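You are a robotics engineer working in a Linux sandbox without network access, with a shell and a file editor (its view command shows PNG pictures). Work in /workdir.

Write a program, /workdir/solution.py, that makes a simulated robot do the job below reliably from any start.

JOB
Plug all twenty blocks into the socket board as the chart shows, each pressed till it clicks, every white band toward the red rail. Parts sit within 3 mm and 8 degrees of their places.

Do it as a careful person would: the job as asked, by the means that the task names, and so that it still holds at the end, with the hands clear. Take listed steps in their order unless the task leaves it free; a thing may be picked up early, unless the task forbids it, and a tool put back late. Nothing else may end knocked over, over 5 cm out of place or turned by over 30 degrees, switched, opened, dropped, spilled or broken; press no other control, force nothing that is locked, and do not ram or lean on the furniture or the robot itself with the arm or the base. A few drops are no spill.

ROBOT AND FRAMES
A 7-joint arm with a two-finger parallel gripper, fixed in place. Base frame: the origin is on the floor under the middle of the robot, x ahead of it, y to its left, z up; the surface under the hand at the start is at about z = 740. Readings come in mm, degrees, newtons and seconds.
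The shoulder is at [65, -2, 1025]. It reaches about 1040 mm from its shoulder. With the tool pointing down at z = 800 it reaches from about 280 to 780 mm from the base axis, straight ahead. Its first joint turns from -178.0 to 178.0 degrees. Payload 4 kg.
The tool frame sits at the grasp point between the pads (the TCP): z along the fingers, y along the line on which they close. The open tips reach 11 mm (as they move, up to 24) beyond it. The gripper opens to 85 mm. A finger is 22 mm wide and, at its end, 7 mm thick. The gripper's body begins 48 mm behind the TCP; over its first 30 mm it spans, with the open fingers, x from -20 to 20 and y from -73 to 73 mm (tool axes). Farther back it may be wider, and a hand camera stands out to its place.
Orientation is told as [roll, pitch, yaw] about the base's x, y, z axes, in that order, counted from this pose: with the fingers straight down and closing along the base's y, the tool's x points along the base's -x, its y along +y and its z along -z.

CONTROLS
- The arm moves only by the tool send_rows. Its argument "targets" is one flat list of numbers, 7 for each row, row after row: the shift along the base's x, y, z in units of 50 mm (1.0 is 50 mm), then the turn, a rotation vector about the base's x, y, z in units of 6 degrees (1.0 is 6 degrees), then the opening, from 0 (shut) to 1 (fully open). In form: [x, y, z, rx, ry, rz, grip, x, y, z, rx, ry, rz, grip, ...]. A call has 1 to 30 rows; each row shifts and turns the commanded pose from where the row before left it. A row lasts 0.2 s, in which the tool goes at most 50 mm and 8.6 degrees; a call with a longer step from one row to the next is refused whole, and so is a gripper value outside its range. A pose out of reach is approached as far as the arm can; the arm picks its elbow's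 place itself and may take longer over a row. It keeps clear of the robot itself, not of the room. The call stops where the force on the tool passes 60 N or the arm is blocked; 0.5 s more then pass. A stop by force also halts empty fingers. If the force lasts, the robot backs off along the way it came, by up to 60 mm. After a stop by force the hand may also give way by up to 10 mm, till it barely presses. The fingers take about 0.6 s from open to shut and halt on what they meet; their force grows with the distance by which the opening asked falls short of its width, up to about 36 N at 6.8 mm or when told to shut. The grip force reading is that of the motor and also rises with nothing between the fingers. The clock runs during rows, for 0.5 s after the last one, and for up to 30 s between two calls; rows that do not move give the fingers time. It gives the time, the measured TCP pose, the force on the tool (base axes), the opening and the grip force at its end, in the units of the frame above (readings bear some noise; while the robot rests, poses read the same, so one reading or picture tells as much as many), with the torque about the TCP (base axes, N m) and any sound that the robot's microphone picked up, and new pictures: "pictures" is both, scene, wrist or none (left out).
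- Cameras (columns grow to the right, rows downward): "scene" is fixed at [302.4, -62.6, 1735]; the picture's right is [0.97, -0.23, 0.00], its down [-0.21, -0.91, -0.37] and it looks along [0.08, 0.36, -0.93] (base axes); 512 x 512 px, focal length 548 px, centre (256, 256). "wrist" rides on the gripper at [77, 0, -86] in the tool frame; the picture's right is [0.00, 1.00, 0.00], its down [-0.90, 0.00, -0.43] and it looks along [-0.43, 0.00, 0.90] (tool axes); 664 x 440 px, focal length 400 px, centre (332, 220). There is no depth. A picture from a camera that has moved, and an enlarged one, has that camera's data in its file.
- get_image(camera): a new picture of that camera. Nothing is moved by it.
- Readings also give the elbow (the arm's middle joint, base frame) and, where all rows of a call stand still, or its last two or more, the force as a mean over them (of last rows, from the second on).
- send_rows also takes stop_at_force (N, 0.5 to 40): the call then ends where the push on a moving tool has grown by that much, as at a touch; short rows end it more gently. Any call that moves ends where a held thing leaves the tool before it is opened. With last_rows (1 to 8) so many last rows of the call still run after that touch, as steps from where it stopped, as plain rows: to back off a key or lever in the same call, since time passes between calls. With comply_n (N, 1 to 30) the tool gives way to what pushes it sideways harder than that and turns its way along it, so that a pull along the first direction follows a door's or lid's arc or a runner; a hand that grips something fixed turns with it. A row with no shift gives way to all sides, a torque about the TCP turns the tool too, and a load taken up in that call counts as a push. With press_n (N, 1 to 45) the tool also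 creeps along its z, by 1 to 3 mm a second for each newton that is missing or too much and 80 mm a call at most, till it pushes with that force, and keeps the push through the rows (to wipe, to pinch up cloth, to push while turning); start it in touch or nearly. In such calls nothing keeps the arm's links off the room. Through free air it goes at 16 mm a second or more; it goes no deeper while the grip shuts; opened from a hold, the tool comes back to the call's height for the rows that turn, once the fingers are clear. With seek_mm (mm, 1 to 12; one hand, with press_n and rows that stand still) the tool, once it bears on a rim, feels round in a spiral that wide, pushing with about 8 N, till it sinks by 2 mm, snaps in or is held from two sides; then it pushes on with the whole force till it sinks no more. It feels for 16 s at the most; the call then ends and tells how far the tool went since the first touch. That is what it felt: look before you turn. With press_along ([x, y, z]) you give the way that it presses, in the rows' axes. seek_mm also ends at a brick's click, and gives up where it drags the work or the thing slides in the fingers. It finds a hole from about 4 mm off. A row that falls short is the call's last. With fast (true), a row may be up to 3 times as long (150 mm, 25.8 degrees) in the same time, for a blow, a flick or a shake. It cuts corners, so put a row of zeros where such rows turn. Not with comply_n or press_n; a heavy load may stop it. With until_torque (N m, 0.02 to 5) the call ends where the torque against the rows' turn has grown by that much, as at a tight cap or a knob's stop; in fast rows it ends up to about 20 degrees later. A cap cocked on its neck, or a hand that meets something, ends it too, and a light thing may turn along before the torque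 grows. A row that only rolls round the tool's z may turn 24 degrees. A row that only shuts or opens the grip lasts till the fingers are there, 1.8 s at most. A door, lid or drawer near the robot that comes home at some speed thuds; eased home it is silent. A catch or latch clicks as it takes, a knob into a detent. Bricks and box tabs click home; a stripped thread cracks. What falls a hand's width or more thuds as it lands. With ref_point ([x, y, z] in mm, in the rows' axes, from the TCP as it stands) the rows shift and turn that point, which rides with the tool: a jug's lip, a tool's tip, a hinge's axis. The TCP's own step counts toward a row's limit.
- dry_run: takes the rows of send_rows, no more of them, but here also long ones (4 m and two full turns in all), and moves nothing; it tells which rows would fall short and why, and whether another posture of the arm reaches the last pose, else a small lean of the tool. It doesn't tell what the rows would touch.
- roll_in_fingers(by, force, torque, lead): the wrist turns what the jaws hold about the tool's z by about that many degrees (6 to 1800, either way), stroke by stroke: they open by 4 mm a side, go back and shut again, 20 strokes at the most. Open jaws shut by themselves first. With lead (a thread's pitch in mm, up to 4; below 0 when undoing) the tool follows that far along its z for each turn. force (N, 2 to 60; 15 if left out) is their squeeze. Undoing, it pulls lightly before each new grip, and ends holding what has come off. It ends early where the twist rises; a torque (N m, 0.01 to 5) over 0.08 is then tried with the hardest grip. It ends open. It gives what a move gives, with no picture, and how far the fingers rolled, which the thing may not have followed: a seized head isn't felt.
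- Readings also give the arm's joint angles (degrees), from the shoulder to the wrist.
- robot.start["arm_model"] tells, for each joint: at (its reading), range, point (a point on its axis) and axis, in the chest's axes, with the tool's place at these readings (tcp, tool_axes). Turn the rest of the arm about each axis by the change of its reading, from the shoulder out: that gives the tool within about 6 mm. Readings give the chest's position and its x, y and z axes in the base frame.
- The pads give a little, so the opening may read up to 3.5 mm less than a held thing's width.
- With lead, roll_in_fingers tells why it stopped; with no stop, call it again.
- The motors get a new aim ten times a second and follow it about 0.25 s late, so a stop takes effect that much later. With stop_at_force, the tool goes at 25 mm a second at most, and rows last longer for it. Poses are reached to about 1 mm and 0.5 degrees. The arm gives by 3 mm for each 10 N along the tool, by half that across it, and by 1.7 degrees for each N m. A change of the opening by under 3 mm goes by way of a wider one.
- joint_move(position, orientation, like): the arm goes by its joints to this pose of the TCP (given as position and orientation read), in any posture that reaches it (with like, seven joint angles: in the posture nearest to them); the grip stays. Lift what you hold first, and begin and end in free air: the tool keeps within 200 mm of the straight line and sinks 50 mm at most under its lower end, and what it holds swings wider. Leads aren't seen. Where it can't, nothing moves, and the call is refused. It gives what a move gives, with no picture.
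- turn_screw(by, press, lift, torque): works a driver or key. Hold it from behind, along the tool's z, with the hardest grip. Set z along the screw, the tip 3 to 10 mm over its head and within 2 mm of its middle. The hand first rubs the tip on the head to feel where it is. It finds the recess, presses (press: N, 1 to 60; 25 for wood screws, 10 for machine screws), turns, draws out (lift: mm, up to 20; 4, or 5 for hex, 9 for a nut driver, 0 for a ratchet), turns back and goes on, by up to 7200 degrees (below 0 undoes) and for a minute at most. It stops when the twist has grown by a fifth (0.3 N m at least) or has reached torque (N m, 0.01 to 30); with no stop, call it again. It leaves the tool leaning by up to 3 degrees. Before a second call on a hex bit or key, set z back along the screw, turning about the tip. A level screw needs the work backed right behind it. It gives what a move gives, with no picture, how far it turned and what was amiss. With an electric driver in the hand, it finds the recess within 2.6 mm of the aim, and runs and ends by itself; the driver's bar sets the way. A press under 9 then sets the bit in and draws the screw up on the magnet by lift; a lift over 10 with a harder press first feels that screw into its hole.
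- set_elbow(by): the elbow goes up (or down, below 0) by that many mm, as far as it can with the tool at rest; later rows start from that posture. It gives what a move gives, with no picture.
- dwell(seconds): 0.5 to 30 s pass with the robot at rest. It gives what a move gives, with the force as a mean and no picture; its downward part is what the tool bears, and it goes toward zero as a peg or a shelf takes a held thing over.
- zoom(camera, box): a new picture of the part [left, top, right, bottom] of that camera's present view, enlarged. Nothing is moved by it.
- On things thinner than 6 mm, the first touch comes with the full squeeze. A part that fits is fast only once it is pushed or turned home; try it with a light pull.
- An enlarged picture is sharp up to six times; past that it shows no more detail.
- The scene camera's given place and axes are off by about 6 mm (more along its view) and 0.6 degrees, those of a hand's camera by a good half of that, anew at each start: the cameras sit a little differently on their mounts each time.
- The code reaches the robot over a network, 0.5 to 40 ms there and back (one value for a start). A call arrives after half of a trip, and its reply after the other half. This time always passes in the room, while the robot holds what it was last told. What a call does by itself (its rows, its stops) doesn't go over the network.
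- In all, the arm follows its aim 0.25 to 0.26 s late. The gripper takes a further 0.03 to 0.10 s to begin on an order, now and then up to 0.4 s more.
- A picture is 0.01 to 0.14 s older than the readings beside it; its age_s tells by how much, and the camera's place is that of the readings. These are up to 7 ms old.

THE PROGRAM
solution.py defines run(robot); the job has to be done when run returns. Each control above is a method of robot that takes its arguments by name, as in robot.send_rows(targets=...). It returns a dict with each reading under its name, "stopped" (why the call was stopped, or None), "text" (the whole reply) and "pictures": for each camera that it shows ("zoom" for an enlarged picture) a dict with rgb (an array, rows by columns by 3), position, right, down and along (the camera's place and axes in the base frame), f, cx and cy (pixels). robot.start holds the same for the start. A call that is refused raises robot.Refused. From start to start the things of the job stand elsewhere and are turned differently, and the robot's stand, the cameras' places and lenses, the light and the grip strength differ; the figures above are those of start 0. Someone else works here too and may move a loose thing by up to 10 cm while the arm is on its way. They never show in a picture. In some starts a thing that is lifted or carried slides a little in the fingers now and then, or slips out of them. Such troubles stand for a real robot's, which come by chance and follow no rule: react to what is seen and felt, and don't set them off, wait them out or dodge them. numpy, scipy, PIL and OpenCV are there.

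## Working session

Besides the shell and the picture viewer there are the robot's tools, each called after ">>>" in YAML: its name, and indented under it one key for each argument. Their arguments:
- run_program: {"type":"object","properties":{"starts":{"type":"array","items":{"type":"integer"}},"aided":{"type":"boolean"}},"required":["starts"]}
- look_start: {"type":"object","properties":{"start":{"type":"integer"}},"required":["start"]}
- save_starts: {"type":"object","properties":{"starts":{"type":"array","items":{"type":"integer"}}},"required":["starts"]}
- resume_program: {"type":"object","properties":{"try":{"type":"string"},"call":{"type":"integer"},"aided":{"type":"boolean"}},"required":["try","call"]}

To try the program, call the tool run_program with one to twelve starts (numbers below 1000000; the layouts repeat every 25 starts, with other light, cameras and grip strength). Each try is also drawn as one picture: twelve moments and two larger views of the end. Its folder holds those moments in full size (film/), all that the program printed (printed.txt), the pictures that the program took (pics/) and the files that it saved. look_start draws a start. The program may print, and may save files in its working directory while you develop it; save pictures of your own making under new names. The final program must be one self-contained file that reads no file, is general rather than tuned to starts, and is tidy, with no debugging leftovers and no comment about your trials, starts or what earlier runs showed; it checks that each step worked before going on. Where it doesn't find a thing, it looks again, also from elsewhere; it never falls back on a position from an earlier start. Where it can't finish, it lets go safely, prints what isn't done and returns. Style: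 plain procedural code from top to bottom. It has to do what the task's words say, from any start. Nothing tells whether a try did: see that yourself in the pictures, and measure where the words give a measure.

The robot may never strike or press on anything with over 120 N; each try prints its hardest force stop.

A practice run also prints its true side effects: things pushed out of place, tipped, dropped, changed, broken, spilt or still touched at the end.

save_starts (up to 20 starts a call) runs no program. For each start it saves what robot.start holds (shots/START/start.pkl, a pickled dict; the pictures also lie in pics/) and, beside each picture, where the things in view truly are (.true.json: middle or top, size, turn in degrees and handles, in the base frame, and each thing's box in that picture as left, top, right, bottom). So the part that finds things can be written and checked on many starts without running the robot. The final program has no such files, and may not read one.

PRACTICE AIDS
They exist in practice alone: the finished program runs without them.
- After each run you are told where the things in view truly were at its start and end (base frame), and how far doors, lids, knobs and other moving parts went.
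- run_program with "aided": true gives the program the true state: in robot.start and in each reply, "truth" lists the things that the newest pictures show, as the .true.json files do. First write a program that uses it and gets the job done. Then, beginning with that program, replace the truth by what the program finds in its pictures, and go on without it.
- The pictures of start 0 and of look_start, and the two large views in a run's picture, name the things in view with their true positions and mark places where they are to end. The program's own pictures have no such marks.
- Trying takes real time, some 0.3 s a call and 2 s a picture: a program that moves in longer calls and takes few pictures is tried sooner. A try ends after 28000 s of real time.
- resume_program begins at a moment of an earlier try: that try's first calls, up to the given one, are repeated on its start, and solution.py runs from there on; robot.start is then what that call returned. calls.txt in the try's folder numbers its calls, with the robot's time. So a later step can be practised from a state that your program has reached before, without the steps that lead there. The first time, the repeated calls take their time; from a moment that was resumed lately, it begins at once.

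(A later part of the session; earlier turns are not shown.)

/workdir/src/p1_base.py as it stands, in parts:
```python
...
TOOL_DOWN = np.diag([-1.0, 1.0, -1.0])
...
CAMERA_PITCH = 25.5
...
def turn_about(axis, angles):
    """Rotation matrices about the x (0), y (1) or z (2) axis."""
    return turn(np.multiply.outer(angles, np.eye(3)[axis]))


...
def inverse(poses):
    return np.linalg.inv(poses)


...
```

```bash
cd /workdir; ls; ls runs; wc -l src/*.py; cat src/p1_base.py
```

```text
__pycache__
bf.py
boards.pkl
cal0.py
ex.py
geo.py
kin.py
mont.py
pics
rect.py
runs
shots
solution.py
src
st.py
start0
t1.py
v
002_start1
004_start0
005_start0
005_start25
005_start50
005_start75
006_start0
007_start0
008_start0
009_start0
   52 src/collect.py
  384 src/p1_base.py
  155 src/p2_bench.py
  591 total
"""Plug twenty blocks into the socket board as the chart shows.

Lengths are in mm and angles in degrees.  A pose is a 4 x 4 matrix.  Once the
board is found, all poses are in the bench frame: its origin is on the table
under the board's middle, y points at the red rail and z points up.  A block's
own frame is in the middle of its body: y points at the band, the pins along -z.
"""
import itertools

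import cv2
import numpy as np
from scipy.optimize import least_squares
from scipy.spatial.transform import Rotation

cv2.setNumThreads(1)

TOOL_DOWN = np.diag([-1.0, 1.0, -1.0])
CAMERA_PLACE = np.array([77.0, 0.0, -86.2])
CAMERA_PITCH = 25.5
FULLY_OPEN = 85.0
TRAVEL_HEIGHT = 70.0


# ---------------------------------------------------------------- geometry

def turn(vectors):
    """Rotation matrices for rotation vectors."""
    return Rotation.from_rotvec(np.array(vectors, float), degrees=True).as_matrix()


def turn_about(axis, angles):
    """Rotation matrices about the x (0), y (1) or z (2) axis."""
    return turn(np.multiply.outer(angles, np.eye(3)[axis]))


def turn_between(first, second):
    """The rotation vector that turns the first pose's axes into the second's."""
    change = second[..., :3, :3] @ np.swapaxes(first[..., :3, :3], -1, -2)
    return Rotation.from_matrix(change).as_rotvec(degrees=True)


def length(vectors):
    return np.sqrt(np.sum(np.square(vectors), axis=-1))


def unit(vectors):
    return vectors / np.maximum(length(vectors), 1e-9)[..., None]


def pose(axes=np.eye(3), origin=(0, 0, 0)):
    shape = np.broadcast_shapes(np.shape(axes)[:-2], np.shape(origin)[:-1])
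    result = np.zeros(shape + (4, 4))
    result[..., :3, :3], result[..., :3, 3], result[..., 3, 3] = axes, origin, 1
    return result


def inverse(poses):
    return np.linalg.inv(poses)


def shifted(poses, by):
    return pose(poses[..., :3, :3], poses[..., :3, 3] + by)


def raised(poses, by):
    return shifted(poses, np.multiply.outer(by, (0, 0, 1)))


def placed(poses, points):
    """Points (n, 3) of a body, as they lie at each of its poses."""
    return points @ np.swapaxes(poses[..., :3, :3], -1, -2) + poses[..., None, :3, 3]


def grid(*values):
    """All combinations of the values, one per row."""
    return np.stack(np.meshgrid(*values, indexing="ij"), -1).reshape(-1, len(values))


def line_between(first, second, count):
    part = np.linspace(0, 1, count + 1)[:, None]
    axes = turn(part * turn_between(first, second)) @ first[:3, :3]
    return pose(axes, (1 - part) * first[:3, 3] + part * second[:3, 3])


def boxes(limits, frame=np.eye(4), margin=0.0):
    """Boxes (poses, half sizes) from rows of x0, x1, y0, y1, z0, z1 in a frame."""
    limits = np.array(limits, float).reshape(-1, 3, 2)
    return frame @ pose(origin=limits.mean(2)), np.ptp(limits, axis=2) / 2 + margin


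def joined(*groups):
    return tuple(np.concatenate(part) for part in zip(*groups))


def point_gaps(points, solids):
    """Distance of each point (..., 3) from each box; below zero inside."""
    frames, halves = solids
    axes = frames[:, :3, :3]
    local = points @ axes.transpose(1, 0, 2).reshape(3, -1)
    local = local.reshape(points.shape[:-1] + (-1, 3)) - np.einsum("ki,kij->kj", frames[:, :3, 3], axes)
    beyond = np.abs(local) - halves
    return length(np.maximum(beyond, 0)) + np.minimum(beyond.max(-1), 0)


def box_gaps(first, first_half, second, second_half):
    """The widest gap along a separating axis, for pairs of boxes."""
    axes = np.swapaxes(first[:, :3, :3], 1, 2)
    mix = axes @ second[:, :3, :3]
    offset = np.einsum("nij,nj->ni", axes, second[:, :3, 3] - first[:, :3, 3])
    size = np.abs(mix)
    own = np.abs(offset) - first_half - np.einsum("nij,nj->ni", size, second_half)
    other = np.abs(np.einsum("ni,nij->nj", offset, mix)) - second_half - np.einsum("ni,nij->nj", first_half, size)
    a, b = [1, 2, 0], [2, 0, 1]
    crossed = (np.abs(offset[:, b, None] * mix[:, a] - offset[:, a, None] * mix[:, b])
               - first_half[:, a, None] * size[:, b] - first_half[:, b, None] * size[:, a]
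               - second_half[:, None, a] * size[:, :, b] - second_half[:, None, b] * size[:, :, a])
    sines = np.sqrt(np.maximum(1 - mix ** 2, 0))
    crossed = np.where(sines > 0.05, crossed / np.maximum(sines, 0.05), -np.inf)
    return np.maximum(np.maximum(own, other).max(1), crossed.max((1, 2)))


def clearance(poses, body, solids, enough=12.0):
    """The least gap between a body of boxes, at each pose, and the solids."""
    poses = poses.reshape(-1, 4, 4)
    gaps = np.full(len(poses), enough)
    for frame, half in zip(*body):
        frames = poses @ frame
        near, solid = np.nonzero(point_gaps(frames[:, :3, 3], solids) < length(half) + enough)
        if len(near):
            halves = np.broadcast_to(half, (len(near), 3))
            np.minimum.at(gaps, near, box_gaps(frames[near], halves, solids[0][solid], solids[1][solid]))
    return gaps


# ---------------------------------------------------------------- the arm

def tip_reach(opening):
    """How far the finger tips reach beyond the TCP at an opening."""
    return np.sqrt(57.5 ** 2 - (opening / 2 - 5.5) ** 2) - 33.1


def hand_boxes(opening, closing_to=None):
    """Fingers, gripper, camera and wrist in the tool frame, with the room the fingers sweep."""
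    narrow = opening if closing_to is None else closing_to
    tip, inner, outer = tip_reach(narrow), narrow / 2, opening / 2
    finger = [(11, inner, outer + 7.5, tip - 38, tip), (8, inner + 7, outer + 13.5, tip - 40, tip - 6.5),
              (15, inner, outer + 32, tip - 58, tip - 39), (19, 5, min(outer + 43, 75), tip - 74, tip - 55)]
    limits = [(-x, x, *sorted((side * y0, side * y1)), z0, z1) for x, y0, y1, z0, z1 in finger for side in (1, -1)]
    limits += [(-20, 20, -75, 75, -102, -48), (-39, 39, -42, 42, -270, -98), (-56, -30, -18, 18, -122, -81),
               (40, 100, -24, 24, -125, -78), (35, 82, -48, 48, -166, -138), (-55, 55, -55, 55, -365, -270)]
    return boxes(limits)


def arm_measures(start):
    model = start["arm_model"]
    points, side = np.array(model["point"]), np.array(model["axis"][1])
    spans = np.diff([points[1], points[3], points[5], model["tcp"]], axis=0)
    upper, fore, hand = length(spans - np.outer(spans @ side, side))
    return {"shoulder": np.array(start["chest position"]) + (*points[0, :2], points[1, 2]),
            "upper": upper, "fore": fore, "hand": hand, "side": (points[5] - points[0]) @ side,
            "range": np.array(model["range"])}


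def forearm_axes(joints):
    return (turn_about(2, joints[:, 0]) @ turn_about(1, joints[:, 1])
            @ turn_about(2, -joints[:, 2]) @ turn_about(1, joints[:, 3]))


def tool_at(job, joints):
    """Tool poses for rows of joint angles."""
    arm = job["arm"]
    upper = turn_about(2, joints[:, 0]) @ turn_about(1, joints[:, 1])
    fore = forearm_axes(joints)
    axes = fore @ turn_about(2, -joints[:, 4]) @ turn_about(1, joints[:, 5]) @ turn_about(2, 180 - joints[:, 6])
    origin = (arm["shoulder"] + upper @ (0, arm["side"], arm["upper"])
              + fore[:, :, 2] * arm["fore"] + axes[:, :, 2] * arm["hand"])
    return inverse(job["bench"]) @ pose(axes, origin)


def postures(job, tools, swing=0.0):
    """Both elbow-up joint solutions (2, n, 7) for tool poses, and their room to the joints' ends."""
    arm = job["arm"]
    tools = job["bench"] @ tools.reshape(-1, 4, 4)
    wrist = tools[:, :3, 3] - arm["hand"] * tools[:, :3, 2] - arm["shoulder"]
    span = np.sum(wrist ** 2, 1) - arm["side"] ** 2 - arm["upper"] ** 2 - arm["fore"] ** 2
    bend = np.arccos(np.clip(span / (2 * arm["upper"] * arm["fore"]), -1, 1))
    out, up = arm["fore"] * np.sin(bend), arm["upper"] + arm["fore"] * np.cos(bend)
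    radius = length(wrist[:, :2])
    aside = np.arcsin(np.clip((arm["side"] - out * np.sin(np.radians(swing))) / radius, -1, 1))
    heading = np.arctan2(wrist[:, 1], wrist[:, 0]) - aside
    lean = np.arctan2(radius * np.cos(aside), wrist[:, 2]) - np.arctan2(out * np.cos(np.radians(swing)), up)
    first = np.degrees(np.stack([heading, lean, np.full(len(bend), np.radians(swing)), bend], 1))
    rest = np.swapaxes(forearm_axes(first), 1, 2) @ tools[:, :3, :3]
    last = np.degrees(np.stack([-np.arctan2(rest[:, 1, 2], rest[:, 0, 2]), np.arccos(np.clip(rest[:, 2, 2], -1, 1)),
                                np.pi - np.arctan2(rest[:, 2, 1], -rest[:, 2, 0])], 1))
    joints = np.stack([np.hstack([first, last]), np.hstack([first, last * (1, -1, 1) + (180, 0, 180)])])
    joints = (joints + 180) % 360 - 180
    room = np.minimum(joints - arm["range"][:, 0] - (0, 0, 0, 8, 0, 0, 0), arm["range"][:, 1] - joints).min(2)
    return joints, np.where((radius > 150) & (length(tools[:, :2, 3]) > 230), room, -90)


def joint_room(job, tools):
    """How far each tool pose is from the arm's limits; below zero it is out of reach."""
    joints, room = postures(job, tools)
    return np.where(np.abs(joints[..., 4]) < 125, room, np.minimum(room, 4)).max(0)


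def best_posture(job, tool, near):
    """The joint angles for a tool pose that suit the arm and are close to the given ones."""
    best, least = None, np.inf
    for swing in (0.0, 25.0, -25.0):
        for joints, room in zip(*postures(job, tool, swing)):
            cost = (0.25 * np.abs(joints[0] - near).max() + 2 * abs(swing) + 8 * max(14 - room[0], 0)
                    + max(abs(joints[0, 4]) - 90, 0))
            if room[0] > 1 and cost < least:
                best, least = joints[0], cost
    return best


# ---------------------------------------------------------------- readings and pictures

def take_reading(job, reply):
    """Keep what a reply tells about the hand, and return its picture as a view."""
    to_bench = inverse(job["bench"])
    if "position" in reply:
        axes = Rotation.from_euler("xyz", reply["orientation"], degrees=True).as_matrix() @ TOOL_DOWN
        job["read"] = pose(axes, reply["position"])
        job["joints"] = np.array(reply["joint angles"])
        job["force"] = to_bench[:3, :3] @ reply["wrist_force"]
        job["width"], job["stopped"] = reply["grip_width"], reply["stopped"]
        job["heard"] += " ".join(line for line in reply["text"].splitlines() if line.startswith("heard"))
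        job["tool"] = to_bench @ shifted(job["read"], job["read_error"])
    picture = reply["pictures"].get("wrist") or reply["pictures"].get("zoom")
    if picture is None:
        return None
    mount = pose(turn_about(2, 90) @ turn_about(0, -CAMERA_PITCH), CAMERA_PLACE)
    view = new_view(picture)
    tool = view["given"] @ inverse(mount)
    job["read_error"] = tool[:3, 3] - job["read"][:3, 3]
    job["tool"] = to_bench @ tool
    return aligned(job, view)


def new_view(picture):
    axes = Rotation.from_matrix(np.array([picture["right"], picture["down"], picture["along"]]).T).as_matrix()
    given = pose(axes, picture["position"])
    return {"rgb": picture["rgb"], "given": given, "camera": given, "f": picture["f"],
            "centre": np.array([picture["cx"], picture["cy"]]) - 0.5}


def aligned(job, view):
    """Put a wrist view into the bench frame, corrected for how the camera sits on its mount."""
    view["camera"] = inverse(job["bench"]) @ view["given"] @ job["mount_error"]
    view["tool"], view["opening"] = job["tool"], job["width"]
    return view


def project(view, points):
    local = (points - view["camera"][:3, 3]) @ view["camera"][:3, :3]
    return local[..., :2] * (view["f"] / np.maximum(local[..., 2:], 1.0)) + view["centre"]


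def rays(view, pixels):
    local = np.concatenate([(pixels - view["centre"]) / view["f"], np.ones(pixels.shape[:-1] + (1,))], -1)
    return unit(local @ view["camera"][:3, :3].T)


def sample(image, pixels):
    """The image at pixel places (..., 2); zero outside of it."""
    flat = pixels.reshape(-1, 2).astype(np.float32)
    padded = np.resize(flat, (len(flat) // 1024 + 1, 1024, 2)) if len(flat) > 30000 else flat[None]
    values = cv2.remap(image, padded, None, cv2.INTER_LINEAR).reshape((-1,) + image.shape[2:])
    return values[:len(flat)].reshape(pixels.shape[:-1] + image.shape[2:])


def top_view(view, image, xs, ys, height, frame=np.eye(4)):
    """The image redrawn on a plane of a frame: rows along y, columns along x."""
    points = placed(frame, grid(ys, xs, [height])[:, [1, 0, 2]])
    return sample(image, project(view, points).reshape(len(ys), len(xs), 2))


# ---------------------------------------------------------------- moving

def send(job, rows, **options):
    """Send rows of (shift, turn) in the bench frame at the present opening."""
    rows = np.array(rows, float).reshape(-1, 2, 3) @ job["bench"][:3, :3].T / [[50.0], [6.0]]
    rows = np.c_[rows.reshape(-1, 6), np.full(len(rows), job["opening"] / FULLY_OPEN)]
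    return take_reading(job, job["robot"].send_rows(targets=rows.ravel().tolist(), **options))


def rows_to(job, goal, step=45.0):
    shift, spin = goal[:3, 3] - job["tool"][:3, 3], turn_between(job["tool"], goal)
    count = int(np.clip(np.ceil(max(length(shift) / step, length(spin) / 8)), 1, 28))
    return [np.r_[shift, spin] / count] * count


def go_straight(job, goal, step=45.0, picture=False, **options):
    """Move along a straight line; with picture, come to rest and return a view."""
    rows = rows_to(job, goal, step)
    if picture:
        return send(job, rows + [np.zeros(6)], pictures="wrist", **options)
    return send(job, rows, **options)


def set_opening(job, opening):
    job["opening"] = float(np.clip(opening, 0, FULLY_OPEN))
    send(job, [np.zeros(6)])


def look(job):
    return take_reading(job, job["robot"].get_image(camera="wrist"))


def miss(job, goal):
    """How far the tool is from a pose, a degree counting as a millimetre."""
    return max(length(goal[:3, 3] - job["tool"][:3, 3]), length(turn_between(job["tool"], goal)))


def plan_leg(job, start, joints, goal):
    """A leg as (poses on the way, joint angles at its end, whether it is straight), or None."""
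    end = best_posture(job, goal, joints)
    if end is None:
        return None
    angle = length(turn_between(start, goal))
    count = int(max(length(goal[:3, 3] - start[:3, 3]) / 15, angle / 5)) + 1
    if angle < 65 and np.abs(end - joints)[[4, 6]].max() < 75 and abs(end[2] - joints[2]) < 30:
        poses = line_between(start, goal, count)
        if joint_room(job, poses).min() > 0:
            return poses, end, True
    part = np.linspace(0, 1, max(count, int(np.abs(end - joints).max() / 5)) + 1)[:, None]
    return tool_at(job, (1 - part) * joints + part * end), end, False


def plan_route(job, goal):
    """Legs to a pose that keep the hand and its load above the blocks and off the tall things."""
    body = joined(hand_boxes(max(job["width"], job["opening"])), *job["load"])
    solids = joined(boxes([(-2000, 2000, -2000, 2000, -50, TRAVEL_HEIGHT - 10)]), *job["tall"].values())
    start = job["tool"]
    least = min(clearance(np.array([start, goal]), body, solids).min() - 3, 7)
    backed = [shifted(end, -90 * end[:3, 2]) for end in (start, goal)]
    routes = [[], [raised(start, 50)], [raised(goal, 50)], [raised(start, 60), raised(goal, 60)],
              [backed[0]], [backed[1]], backed, [raised(start, 140), raised(goal, 140)], [job["home"]],
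              [backed[0], job["home"]], [job["home"], backed[1]], [backed[0], job["home"], backed[1]],
              [raised(start, 120), job["home"], raised(goal, 120)]]
    for stops in routes:
        legs, here, joints = [], start, job["joints"]
        for stop in stops + [goal]:
            leg = plan_leg(job, here, joints, stop)
            if leg is None or clearance(leg[0], body, solids).min() < least:
                break
            legs.append((stop, leg[1], leg[2]))
            here, joints = stop, leg[1]
        else:
            yield legs


def go_by_joints(job, goal, joints):
    target = job["bench"] @ goal
    angles = Rotation.from_matrix(target[:3, :3] @ TOOL_DOWN).as_euler("xyz", degrees=True)
    try:
        take_reading(job, job["robot"].joint_move(position=target[:3, 3].tolist(), orientation=angles.tolist(),
                                                  like=joints.tolist()))
    except job["robot"].Refused:
        pass


def load_lost(job):
    return bool(job["load"]) and job["width"] < 12


def travel(job, goal):
    """Go to a pose in free air; tell whether the tool got there."""
    for attempt in range(3):
        legs = next(itertools.islice(plan_route(job, goal), attempt, None), None)
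        for stop, joints, straight in legs or []:
            if straight:
                go_straight(job, stop)
            if miss(job, stop) > 6 and not load_lost(job):
                go_by_joints(job, stop, joints)
            if miss(job, stop) > 6 or load_lost(job):
                break
        if legs is None or load_lost(job) or miss(job, goal) <= 6:
            break
    return miss(job, goal) <= 6 and not load_lost(job)
```

```bash
cd /workdir; cat src/p2_bench.py; cat src/collect.py; cat mont.py; cat t1.py
```

```text
# ---------------------------------------------------------------- the board and the camera's mount

BOARD_TOP = 20.0
CELLS = grid(np.arange(-2, 3) * 42.0, np.arange(1.5, -2, -1) * 50.0, [BOARD_TOP])
SOCKETS = (CELLS[:, None] + [(0, 9.5, 0), (0, -9.5, 0)]).reshape(-1, 3)


def rough_board(view, height):
    """The best match (score, pose) for a green board with a red and a blue rail."""
    step = 7.0
    xs, ys = np.arange(0, 950, step), np.arange(-900, 900, step)
    red, green, blue = np.moveaxis(np.log(view["rgb"] + np.float32(8)), 2, 0)
    shares = np.clip([(red - np.maximum(green, blue) - 0.25) / 0.4,
                      (blue - np.maximum(red + 0.2, green) - 0.1) / 0.25,
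                      np.min([(green - red - 0.05) / 0.15, (0.9 - green + red) / 0.2, (green - blue + 0.1) / 0.1], 0)], 0, 1)
    blur = 0.45 * step * view["f"] / (view["camera"][2, 3] - height)
    maps = [top_view(view, cv2.GaussianBlur(share, (0, 0), blur), xs, ys, height) for share in shares]
    size = (len(ys), len(xs))
    spectra = [np.fft.rfft2(image) for image in maps]
    across, along = np.meshgrid(np.fft.fftfreq(size[1], 1 / size[1]) * step, np.fft.fftfreq(size[0], 1 / size[0]) * step)
    best = (0.0, None)
    for yaw in range(-180, 180, 5):
        x, y = np.moveaxis(np.dstack([across, along]) @ turn_about(2, yaw)[:2, :2], 2, 0)
        parts = (np.abs(x) < 100) & np.array([np.abs(y - 104) < 6, np.abs(y + 104) < 6, np.abs(y) < 96])
        fills = [np.fft.irfft2(spectrum * np.conj(np.fft.rfft2(part / part.sum())), size)
                 for spectrum, part in zip(spectra, parts)]
        score = np.cbrt(np.prod(np.maximum(fills, 0), 0)) * np.clip(1.3 - 2 * np.abs(fills[0] - fills[1]), 0.3, 1)
        row, column = np.unravel_index(score.argmax(), size)
        if score[row, column] > best[0]:
            best = (score[row, column], pose(turn_about(2, yaw), (xs[column], ys[row], height - BOARD_TOP)))
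    return best


def ring_map(view, reach):
    """How much each place of the board's plane looks like a socket's ring, at 0.5 mm a pixel."""
    places = np.arange(-reach, reach + 0.1, 0.5)
    image = top_view(view, view["rgb"][..., 2].astype(np.float32), places, places, BOARD_TOP)
    radius = length(grid(np.arange(-10, 11), np.arange(-10, 11)) * 0.5).reshape(21, 21)
    ring = np.clip(np.minimum(radius - 2.5, 4.4 - radius) + 0.5, 0, 1).astype(np.float32)
    match = np.pad(cv2.matchTemplate(image, ring, cv2.TM_CCOEFF_NORMED), 10)
    return match * (cv2.blur(image ** 2, (21, 21)) - cv2.blur(image, (21, 21)) ** 2 > 60)


def centre_on_sockets(job, view):
    """Shift and turn the bench frame till the socket grid lies on the rings of a view."""
    reach = 170
    match = cv2.dilate(ring_map(view, reach), np.ones((7, 7), np.uint8))
    moves = grid(np.arange(-45, 46, 2), np.arange(-45, 46, 2), np.arange(-8, 8.1, 1))
    tries = pose(turn_about(2, moves[:, 2]), moves * (1, 1, 0))
    scores = sum(sample(match, (placed(tries, part)[..., :2] + reach) * 2).sum(1) for part in np.split(SOCKETS, 5))
    job["bench"] = job["bench"] @ tries[scores.argmax()]
    view["camera"] = inverse(tries[scores.argmax()]) @ view["camera"]
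    return scores.max() / len(SOCKETS)


def socket_pixels(view, slack):
    """Which sockets a view shows, and at which pixels."""
    reach = 120
    match, half = ring_map(view, reach), int(2 * slack)
    found, points = [], []
    for index, socket in enumerate(SOCKETS):
        corner = np.round((socket[:2] + reach) * 2).astype(int) - half
        window = match[corner[1]:corner[1] + 2 * half + 1, corner[0]:corner[0] + 2 * half + 1]
        row, column = np.unravel_index(window.argmax(), window.shape)
        if window[row, column] > 0.6 and 0 < min(row, column) and max(row, column) < 2 * half:
            lines = np.array([window[row, column - 1:column + 2], window[row - 1:row + 2, column]])
            peak = (lines[:, 0] - lines[:, 2]) / (2 * (lines[:, 0] - 2 * lines[:, 1] + lines[:, 2]) - 1e-9)
            found.append(index)
            points.append((*((corner + (column, row) + peak) / 2 - reach), BOARD_TOP))
    return found, project(view, np.reshape(points, (-1, 3)))


def calibrate(job, views, slack):
    """Fit the bench frame and the camera's mount to the sockets in the views; tell the error in pixels."""
    seen = [(view, *socket_pixels(view, slack)) for view in views]
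    seen = [entry for entry in seen if len(entry[1]) >= 8]
    if not seen:
        return np.inf
    start = np.r_[job["mount_error"][:3, 3], turn_between(np.eye(4), job["mount_error"]), 0, 0, 0, 0]

    def frames(values):
        return pose(turn(values[3:6]), values[:3]), job["bench"] @ pose(turn_about(2, values[9]), values[6:9])

    def errors(values):
        mount, bench = frames(values)
        misses = [project(dict(view, camera=inverse(bench) @ view["given"] @ mount), SOCKETS[found]) - pixels
                  for view, found, pixels in seen]
        return np.r_[np.concatenate(misses).ravel(), values[:3] / 12, values[3:6] / 1.2]

    fit = least_squares(errors, start, loss="soft_l1", f_scale=0.4)
    job["mount_error"], bench = frames(fit.x)
    change, job["bench"] = inverse(bench) @ job["bench"], bench
    job["tool"] = change @ job["tool"]
    for view in views:
        view["camera"], view["tool"] = inverse(bench) @ view["given"] @ job["mount_error"], change @ view["tool"]
    return np.median(np.abs(fit.fun))


def camera_over(x, y, height, yaw=180.0, pitch=CAMERA_PITCH):
    """The tool pose that holds the camera at a place; at the full pitch it looks straight down."""
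    axes = turn_about(2, yaw) @ TOOL_DOWN @ turn_about(1, pitch)
    return pose(axes, np.array([x, y, height]) - axes @ CAMERA_PLACE)


def picture_from(job, tools):
    """A view from the first of the tool poses that can be reached."""
    for tool in tools:
        if travel(job, tool):
            return send(job, [np.zeros(6)], pictures="wrist")
    return None


def find_board(job):
    """Find the board, look at it from several sides, and return those views once the fit is good."""
    robot, table = job["robot"], 740.0
    for bearing in (None, 0, 70, -35, 35):
        job["bench"], job["mount_error"], job["tall"] = pose(origin=(0, 0, table)), np.eye(4), {}
        job["home"] = camera_over(470, 0, 420)
        wrist = look(job)
        if bearing is not None:
            wrist = picture_from(job, [pose(turn_about(2, bearing)) @ job["home"]]) or wrist
        scene = new_view(robot.get_image(camera="scene")["pictures"]["scene"])
        scene["camera"] = inverse(job["bench"]) @ scene["given"]
        score, board = max((rough_board(view, BOARD_TOP) for view in (scene, wrist)), key=lambda match: match[0])
        if score < 0.25:
            continue
        job["bench"], job["tool"] = job["bench"] @ board, inverse(board) @ job["tool"]
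        job["home"] = camera_over(0, 0, 370)
        job["tall"] = {"beyond": boxes([(-400, 900, 230, 700, 0, 280)])}
        views = [picture_from(job, [job["home"]])]
        if views[0] is None:
            continue
        before = job["bench"]
        if centre_on_sockets(job, views[0]) < 0.45:
            continue
        job["tool"] = views[0]["tool"] = inverse(job["bench"]) @ before @ job["tool"]
        calibrate(job, views, 4)
        for x, y, height, yaw, pitch in ((-70, 10, 230, 110, 8), (-40, 0, 240, 110, 32),
                                         (40, 0, 240, 250, 32), (70, 10, 230, 250, 8)):
            view = picture_from(job, [camera_over(x, y, height + more, yaw, pitch) for more in (0, 50)])
            if view is not None:
                views.append(view)
                calibrate(job, views, 9)
        if len(views) >= 4 and calibrate(job, views, 3) < 0.5:
            return views
    return None


def new_job(robot):
    job = {"robot": robot, "arm": arm_measures(robot.start), "bench": np.eye(4), "mount_error": np.eye(4),
           "read_error": np.zeros(3), "heard": "", "opening": FULLY_OPEN, "load": [], "tall": {}}
    take_reading(job, robot.start)
    return job


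import pickle, time, sys
def pack(v):
    d={k:v[k] for k in ('given','camera','f','centre','tool','opening')}; d['png']=cv2.imencode('.png',v['rgb'])[1]; return d
def run(robot):
    F=open('log.txt','w'); t0=time.time(); truth={}
    orig=take_reading
    def tr(job,reply):
        for t in reply.get('truth') or []:
            if 'centre' in t: truth[(t['name'],tuple(t['centre']))]=t
        return orig(job,reply)
    globals()['take_reading']=tr
    oj=go_by_joints
    def gj(job,goal,q):
        oj(job,goal,q); print('  joints',q.round(),job['joints'],round(miss(job,goal),1),file=F,flush=True)
    globals()['go_by_joints']=gj
    job=new_job(robot)
    views=find_board(job)
    def rep(): print('cal',job['bench'][:3,3].round(2),turn_between(np.eye(4),job['bench']).round(2),job['mount_error'][:3,3].round(2),turn_between(np.eye(4),job['mount_error']).round(2),round(time.time()-t0),round(time.process_time()),file=F,flush=True)
    rep()
    job['tall']={'c':boxes([(-230,230,190,260,0,60),(-230,230,240,330,0,160),(-230,230,290,500,0,280),(305,900,85,260,0,120),(370,900,280,500,0,300)])}
    for row,y in enumerate((-170,-20,130)):
        for x in (-270,-90,90,290)[::1 if row%2==0 else -1]:
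            v=picture_from(job,[camera_over(x,y+dy,330,180,p) for dy in (0,-40,-80) for p in (25,12,0,35)])
            print(x,y,v is not None and v['camera'][:3,3].round(),job['joints'],file=F,flush=True)
            if v is not None: views.append(v)
    for x,y in ((340,260),(230,230),(-290,250)):
        v=picture_from(job,[camera_over(x,y+dy,370,180,p) for dy in (0,-40,-80,-120) for p in (25,35,45)])
        print(x,y,v is not None and v['camera'][:3,3].round(),job['joints'],file=F,flush=True)
        if v is not None: views.append(v)
    print(calibrate(job,views,3),file=F); rep()
    out={'survey':[pack(v) for v in views],'close':[],'bench':job['bench'],'mount':job['mount_error'],'arm':job['arm']}
    todo=[t for t in truth.values() if 'block' in t['name']]
    todo.sort(key=lambda t:np.arctan2(*placed(inverse(job['bench']),np.array([t['centre']]))[0,:2]))
    for t in todo:
        X=placed(inverse(job['bench']),np.array([t['centre']]))[0]; vs=[]
        if t['tilt']<3 and t['foot_top_z'][0]==740 and np.random.rand()<0.6 and t['name'].split()[0] not in ('bulb','capacitor','light'): continue
        for side in (-1,1,0):
            c=[]
            for h in (190,230,280):
              for yaw,p in ((180,12),(180,25),(180,38),(100,12),(260,12)):
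                T=camera_over(0,0,0,yaw,p)@pose(turn_about(0,10*side)); cam=T@pose(turn_about(2,90)@turn_about(0,-CAMERA_PITCH),CAMERA_PLACE)
                d=cam[:3,:3]@unit(np.array([-0.33*side,-0.25 if side else 0.25,1]))
                T=shifted(T,X-d*h-cam[:3,3])
                if clearance(T,hand_boxes(85),joined(boxes([(-2000,2000,-2000,2000,-50,60)]),*job['tall'].values()))[0]>5 and joint_room(job,T)[0]>5: c.append(T)
            v=picture_from(job,c[:2])
            if v is not None: vs.append(pack(v))
        print(t['name'],len(vs),file=F,flush=True)
        out['close'].append((t,vs))
    out['truth']=list(truth.values()); rep()
    pickle.dump(out,open('data.pkl','wb'))
import sys, cv2, numpy as np
def mont(files, cols, out, scale=1.0):
    ims=[cv2.imread(f) for f in files]
    ims=[cv2.resize(i,None,fx=scale,fy=scale,interpolation=cv2.INTER_CUBIC if scale>1 else cv2.INTER_AREA) for i in ims]
    h=max(i.shape[0] for i in ims); w=max(i.shape[1] for i in ims)
    rows=(len(ims)+cols-1)//cols
    M=np.zeros((rows*h,cols*w,3),np.uint8)
    for k,i in enumerate(ims):
        M[(k//cols)*h:(k//cols)*h+i.shape[0],(k%cols)*w:(k%cols)*w+i.shape[1]]=i
    cv2.imwrite(out,M)
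if __name__=='__main__':
    mont(sys.argv[4:],int(sys.argv[2]),sys.argv[1],float(sys.argv[3]))
import pickle,time
from solution import *
st=pickle.load(open('shots/0/start.pkl','rb'))
class R: start=st
job=new_job(R); print(job['arm'])
print(tool_at(job,job['joints'][None]).round(2),job['tool'].round(2),best_posture(job,job['tool'],job['joints']),job['joints'])
for s in (0,11,20,22,37,6,12):
    st=pickle.load(open(f'shots/{s}/start.pkl','rb'))
    for c in ('scene','wrist'):
        t0=time.time(); b=rough_board(new_view(st['pictures'][c]),760); print(s,c,round(b[0],2),b[1][:2,3],turn_between(np.eye(4),b[1])[2].round(),round(time.time()-t0,1))
```

```bash
cd /workdir; ls shots/22 shots/22/pics; python3 mont.py v/m.png 3 0.9 shots/22/pics/*scene.png shots/0/pics/*scene.png shots/11/pics/*scene.png shots/22/pics/*wrist.png shots/0/pics/*wrist.png shots/11/pics/*wrist.png; python3 -c "
import json,glob
for s in range(25):
    f=glob.glob(f'shots/{s}/pics/*scene*.true.json')[0]
    d=json.load(open(f))
    items=d if isinstance(d,list) else d.get('things',d)
    for t in items:
        if 'board' in t.get('name',''): print(s,t)
" | head -30
```

```text
shots/22:
pics
start.pkl

shots/22/pics:
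000_scene.json
000_scene.png
000_scene.true.json
000_wrist.json
000_wrist.png
000_wrist.true.json
```

View /workdir/v/m.png

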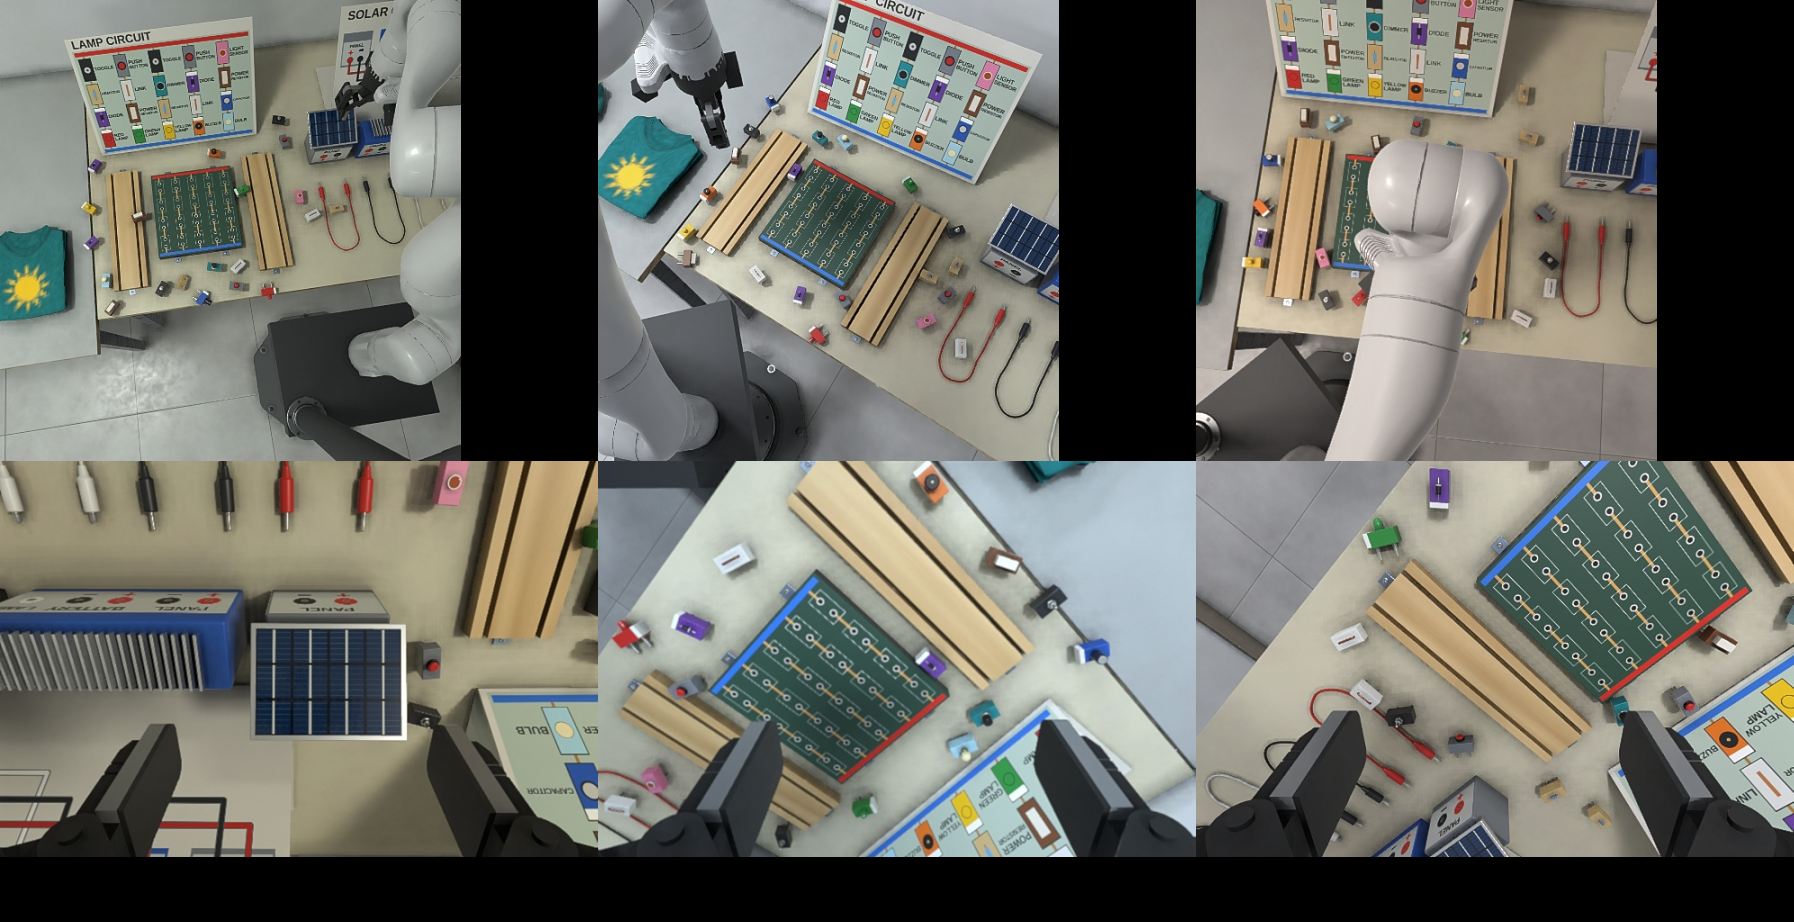

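```bash
cd /workdir; python3 - <<'E'
s=open('src/p2_bench.py').read()
s=s.replace('''def camera_over(x, y, height, yaw=180.0, pitch=CAMERA_PITCH):
    """The tool pose that holds the camera at a place; at the full pitch it looks straight down."""
    axes = turn_about(2, yaw) @ TOOL_DOWN @ turn_about(1, pitch)
''','''def bearing_of(job, place):
    """The direction in which a place lies, seen from the robot."""
    x, y = np.asarray(place[:2]) - inverse(job["bench"])[:2, 3]
    return np.degrees(np.arctan2(y, x))


def camera_over(job, x, y, height, yaw=0.0, pitch=CAMERA_PITCH):
    """The tool pose that holds the camera at a place, at the hand's far side; at full pitch it looks straight down."""
    axes = turn_about(2, bearing_of(job, (x, y)) + 180 + yaw) @ TOOL_DOWN @ turn_about(1, pitch)
''')
s=s.replace('camera_over(470, 0, 420)','camera_over(job, 470, 0, 420)').replace('camera_over(0, 0, 370)','camera_over(job, 0, 0, 370)')
s=s.replace('''((-70, 10, 230, 110, 8), (-40, 0, 240, 110, 32),
                                         (40, 0, 240, 250, 32), (70, 10, 230, 250, 8))''','''((-70, 10, 230, -70, 8), (-40, 0, 240, -70, 32),
                                         (40, 0, 240, 70, 32), (70, 10, 230, 70, 8))''')
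s=s.replace('camera_over(x, y, height + more','camera_over(job, x, y, height + more')
open('src/p2_bench.py','w').write(s)
s=open('src/collect.py').read()
s=s.replace('camera_over(x,y+dy,330,180,p)','camera_over(job,x,y+dy,330,0,p)').replace('camera_over(x,y+dy,370,180,p)','camera_over(job,x,y+dy,370,0,p)')
s=s.replace('((180,12),(180,25),(180,38),(100,12),(260,12))','((0,12),(0,25),(0,38),(-80,12),(80,12))').replace('camera_over(0,0,0,yaw,p)','camera_over(job,X[0],X[1],0,yaw,p)')
open('src/collect.py','w').write(s)
E
cat src/p1_base.py src/p2_bench.py src/collect.py > solution.py; python3 -c "
import json
d=json.load(open('shots/0/pics/000_scene.true.json')); print(str(d)[:1200])"
```

```text
{'time_s': 0.0, 'things': [{'name': 'toggle block', 'centre': [650.0, 241.0, 763.0], 'size': [18.0, 34.0, 46.0], 'yaw': -86.0, 'tilt': 0, 'foot_top_z': [740.0, 786.0], 'box': [387, 250, 409, 266]}, {'name': 'resistor block', 'centre': [625.0, 169.0, 758.0], 'size': [18.0, 34.0, 35.0], 'yaw': -42.0, 'tilt': 0, 'foot_top_z': [740.0, 775.0], 'box': [389, 285, 406, 307]}, {'name': 'diode block', 'centre': [351.0, 457.0, 758.0], 'size': [18.0, 34.0, 36.0], 'yaw': 138.0, 'tilt': 0, 'foot_top_z': [740.0, 776.0], 'box': [211, 181, 227, 202]}, {'name': 'red lamp block', 'centre': [322.0, 103.0, 749.0], 'size': [18.0, 34.0, 42.0], 'yaw': 24.0, 'tilt': 90, 'foot_top_z': [740.0, 758.0], 'box': [234, 360, 257, 383]}, {'name': 'push button block', 'centre': [384.0, 158.0, 759.0], 'size': [18.0, 34.0, 38.0], 'yaw': -158.0, 'tilt': 0, 'foot_top_z': [740.0, 778.0], 'box': [262, 321, 281, 343]}, {'name': 'link block', 'centre': [582.0, 12.0, 757.0], 'size': [18.0, 34.0, 35.0], 'yaw': -19.0, 'tilt': 0, 'foot_top_z': [740.0, 775.0], 'box': [397, 376, 410, 398]}, {'name': 'power resistor block', 'centre':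 [90.0, 319.0, 749.0], 'size': [18.0, 34.0, 40.0], 'yaw': 131.0, 'tilt': 90, 'foot_top_z': [740.0, 
```

>>> run_program:
  starts: [0,22]
  aided: true

```text
start 0: the program ran to its end; ended at 187 s after 92 calls; force stops 0; side effects: none; picture: runs/010_start0/film.png
truly, at the start (base frame, mm): toggle block middle [650.0, 241.0, 763.0], turned -86.0 degrees; resistor block middle [625.0, 169.0, 758.0], turned -42.0 degrees; diode block middle [351.0, 457.0, 758.0], turned 138.0 degrees; red lamp block middle [322.0, 103.0, 749.0], turned 24.0 degrees; push button block middle [384.0, 158.0, 759.0], turned -158.0 degrees; link block middle [582.0, 12.0, 757.0], turned -19.0 degrees; power resistor block middle [90.0, 319.0, 749.0], turned 131.0 degrees; green lamp block middle [588.0, 369.0, 761.0], turned 19.0 degrees; toggle block middle [277.0, 584.0, 763.0], turned 44.0 degrees; dimmer block middle [425.0, 529.0, 762.0], turned 34.0 degrees; resistor block middle [565.0, 161.0, 758.0], turned 52.0 degrees; yellow lamp block middle [101.0, 371.0, 761.0], turned 127.0 degrees; push button block middle [589.0, 117.0, 759.0], turned -62.0 degrees; diode block middle [303.0, 184.0, 758.0], turned 151.0 degrees; link block middle [230.0, 247.0, 757.0], turned -155.0 degrees; buzzer block middle [158.0, 450.0, 760.0], turned 129.0 degrees
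truly, at the end (base frame, mm): toggle block middle [650.0, 241.0, 763.0], turned -86.0 degrees; resistor block middle [625.0, 169.0, 758.0], turned -42.0 degrees; diode block middle [351.0, 457.0, 758.0], turned 138.0 degrees; red lamp block middle [322.0, 103.0, 749.0], turned 24.0 degrees; push button block middle [384.0, 158.0, 759.0], turned -158.0 degrees; link block middle [582.0, 12.0, 757.0], turned -19.0 degrees; green lamp block middle [588.0, 369.0, 761.0], turned 19.0 degrees; toggle block middle [277.0, 584.0, 763.0], turned 44.0 degrees; dimmer block middle [425.0, 529.0, 762.0], turned 34.0 degrees; resistor block middle [565.0, 161.0, 758.0], turned 52.0 degrees; yellow lamp block middle [101.0, 371.0, 761.0], turned 127.0 degrees; push button block middle [589.0, 117.0, 759.0], turned -62.0 degrees; diode block middle [303.0, 184.0, 758.0], turned 151.0 degrees; link block middle [230.0, 247.0, 757.0], turned -155.0 degrees; buzzer block middle [158.0, 450.0, 760.0], turned 129.0 degrees; light sensor block middle [532.0, 77.0, 757.0], turned 100.0 degrees

start 22: the program ran to its end; ended at 219 s after 94 calls; force stops 0; side effects: none; picture: runs/010_start22/film.png
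truly, at the start (base frame, mm): toggle block middle [688.0, 101.0, 763.0], turned 163.0 degrees; resistor block middle [286.0, 408.0, 756.0], turned 63.0 degrees; diode block middle [621.0, 599.0, 758.0], turned 53.0 degrees; red lamp block middle [237.0, 206.0, 749.0], turned -14.0 degrees; push button block middle [622.0, 98.0, 759.0], turned -83.0 degrees; link block middle [304.0, 271.0, 757.0], turned 37.0 degrees; power resistor block middle [249.0, 579.0, 760.0], turned 48.0 degrees; green lamp block middle [499.0, 231.0, 762.0], turned 15.0 degrees; toggle block middle [277.0, 459.0, 763.0], turned -125.0 degrees; dimmer block middle [311.0, 328.0, 762.0], turned 165.0 degrees; resistor block middle [415.0, 2.0, 758.0], turned 7.0 degrees; yellow lamp block middle [506.0, 619.0, 761.0], turned -40.0 degrees; push button block middle [257.0, 282.0, 759.0], turned -17.0 degrees; diode block middle [414.0, 619.0, 758.0], turned 39.0 degrees; link block middle [407.0, 66.0, 757.0], turned -160.0 degrees; buzzer block middle [614.0, 288.0, 760.0], turned -15.0 degrees
truly, at the end (base frame, mm): toggle block middle [688.0, 101.0, 763.0], turned 163.0 degrees; resistor block middle [286.0, 408.0, 756.0], turned 63.0 degrees; diode block middle [621.0, 599.0, 758.0], turned 53.0 degrees; red lamp block middle [237.0, 206.0, 749.0], turned -14.0 degrees; push button block middle [622.0, 98.0, 759.0], turned -83.0 degrees; link block middle [304.0, 271.0, 757.0], turned 37.0 degrees; power resistor block middle [249.0, 579.0, 760.0], turned 48.0 degrees; green lamp block middle [499.0, 231.0, 762.0], turned 15.0 degrees; toggle block middle [277.0, 459.0, 763.0], turned -125.0 degrees; dimmer block middle [311.0, 328.0, 762.0], turned 165.0 degrees; yellow lamp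 block middle [506.0, 619.0, 761.0], turned -40.0 degrees; push button block middle [257.0, 282.0, 759.0], turned -17.0 degrees; diode block middle [414.0, 619.0, 758.0], turned 39.0 degrees; buzzer block middle [614.0, 288.0, 760.0], turned -15.0 degrees; power resistor block middle [465.0, 497.0, 762.0], turned 13.0 degrees; capacitor block middle [242.0, 366.0, 749.0], turned 40.0 degrees
```

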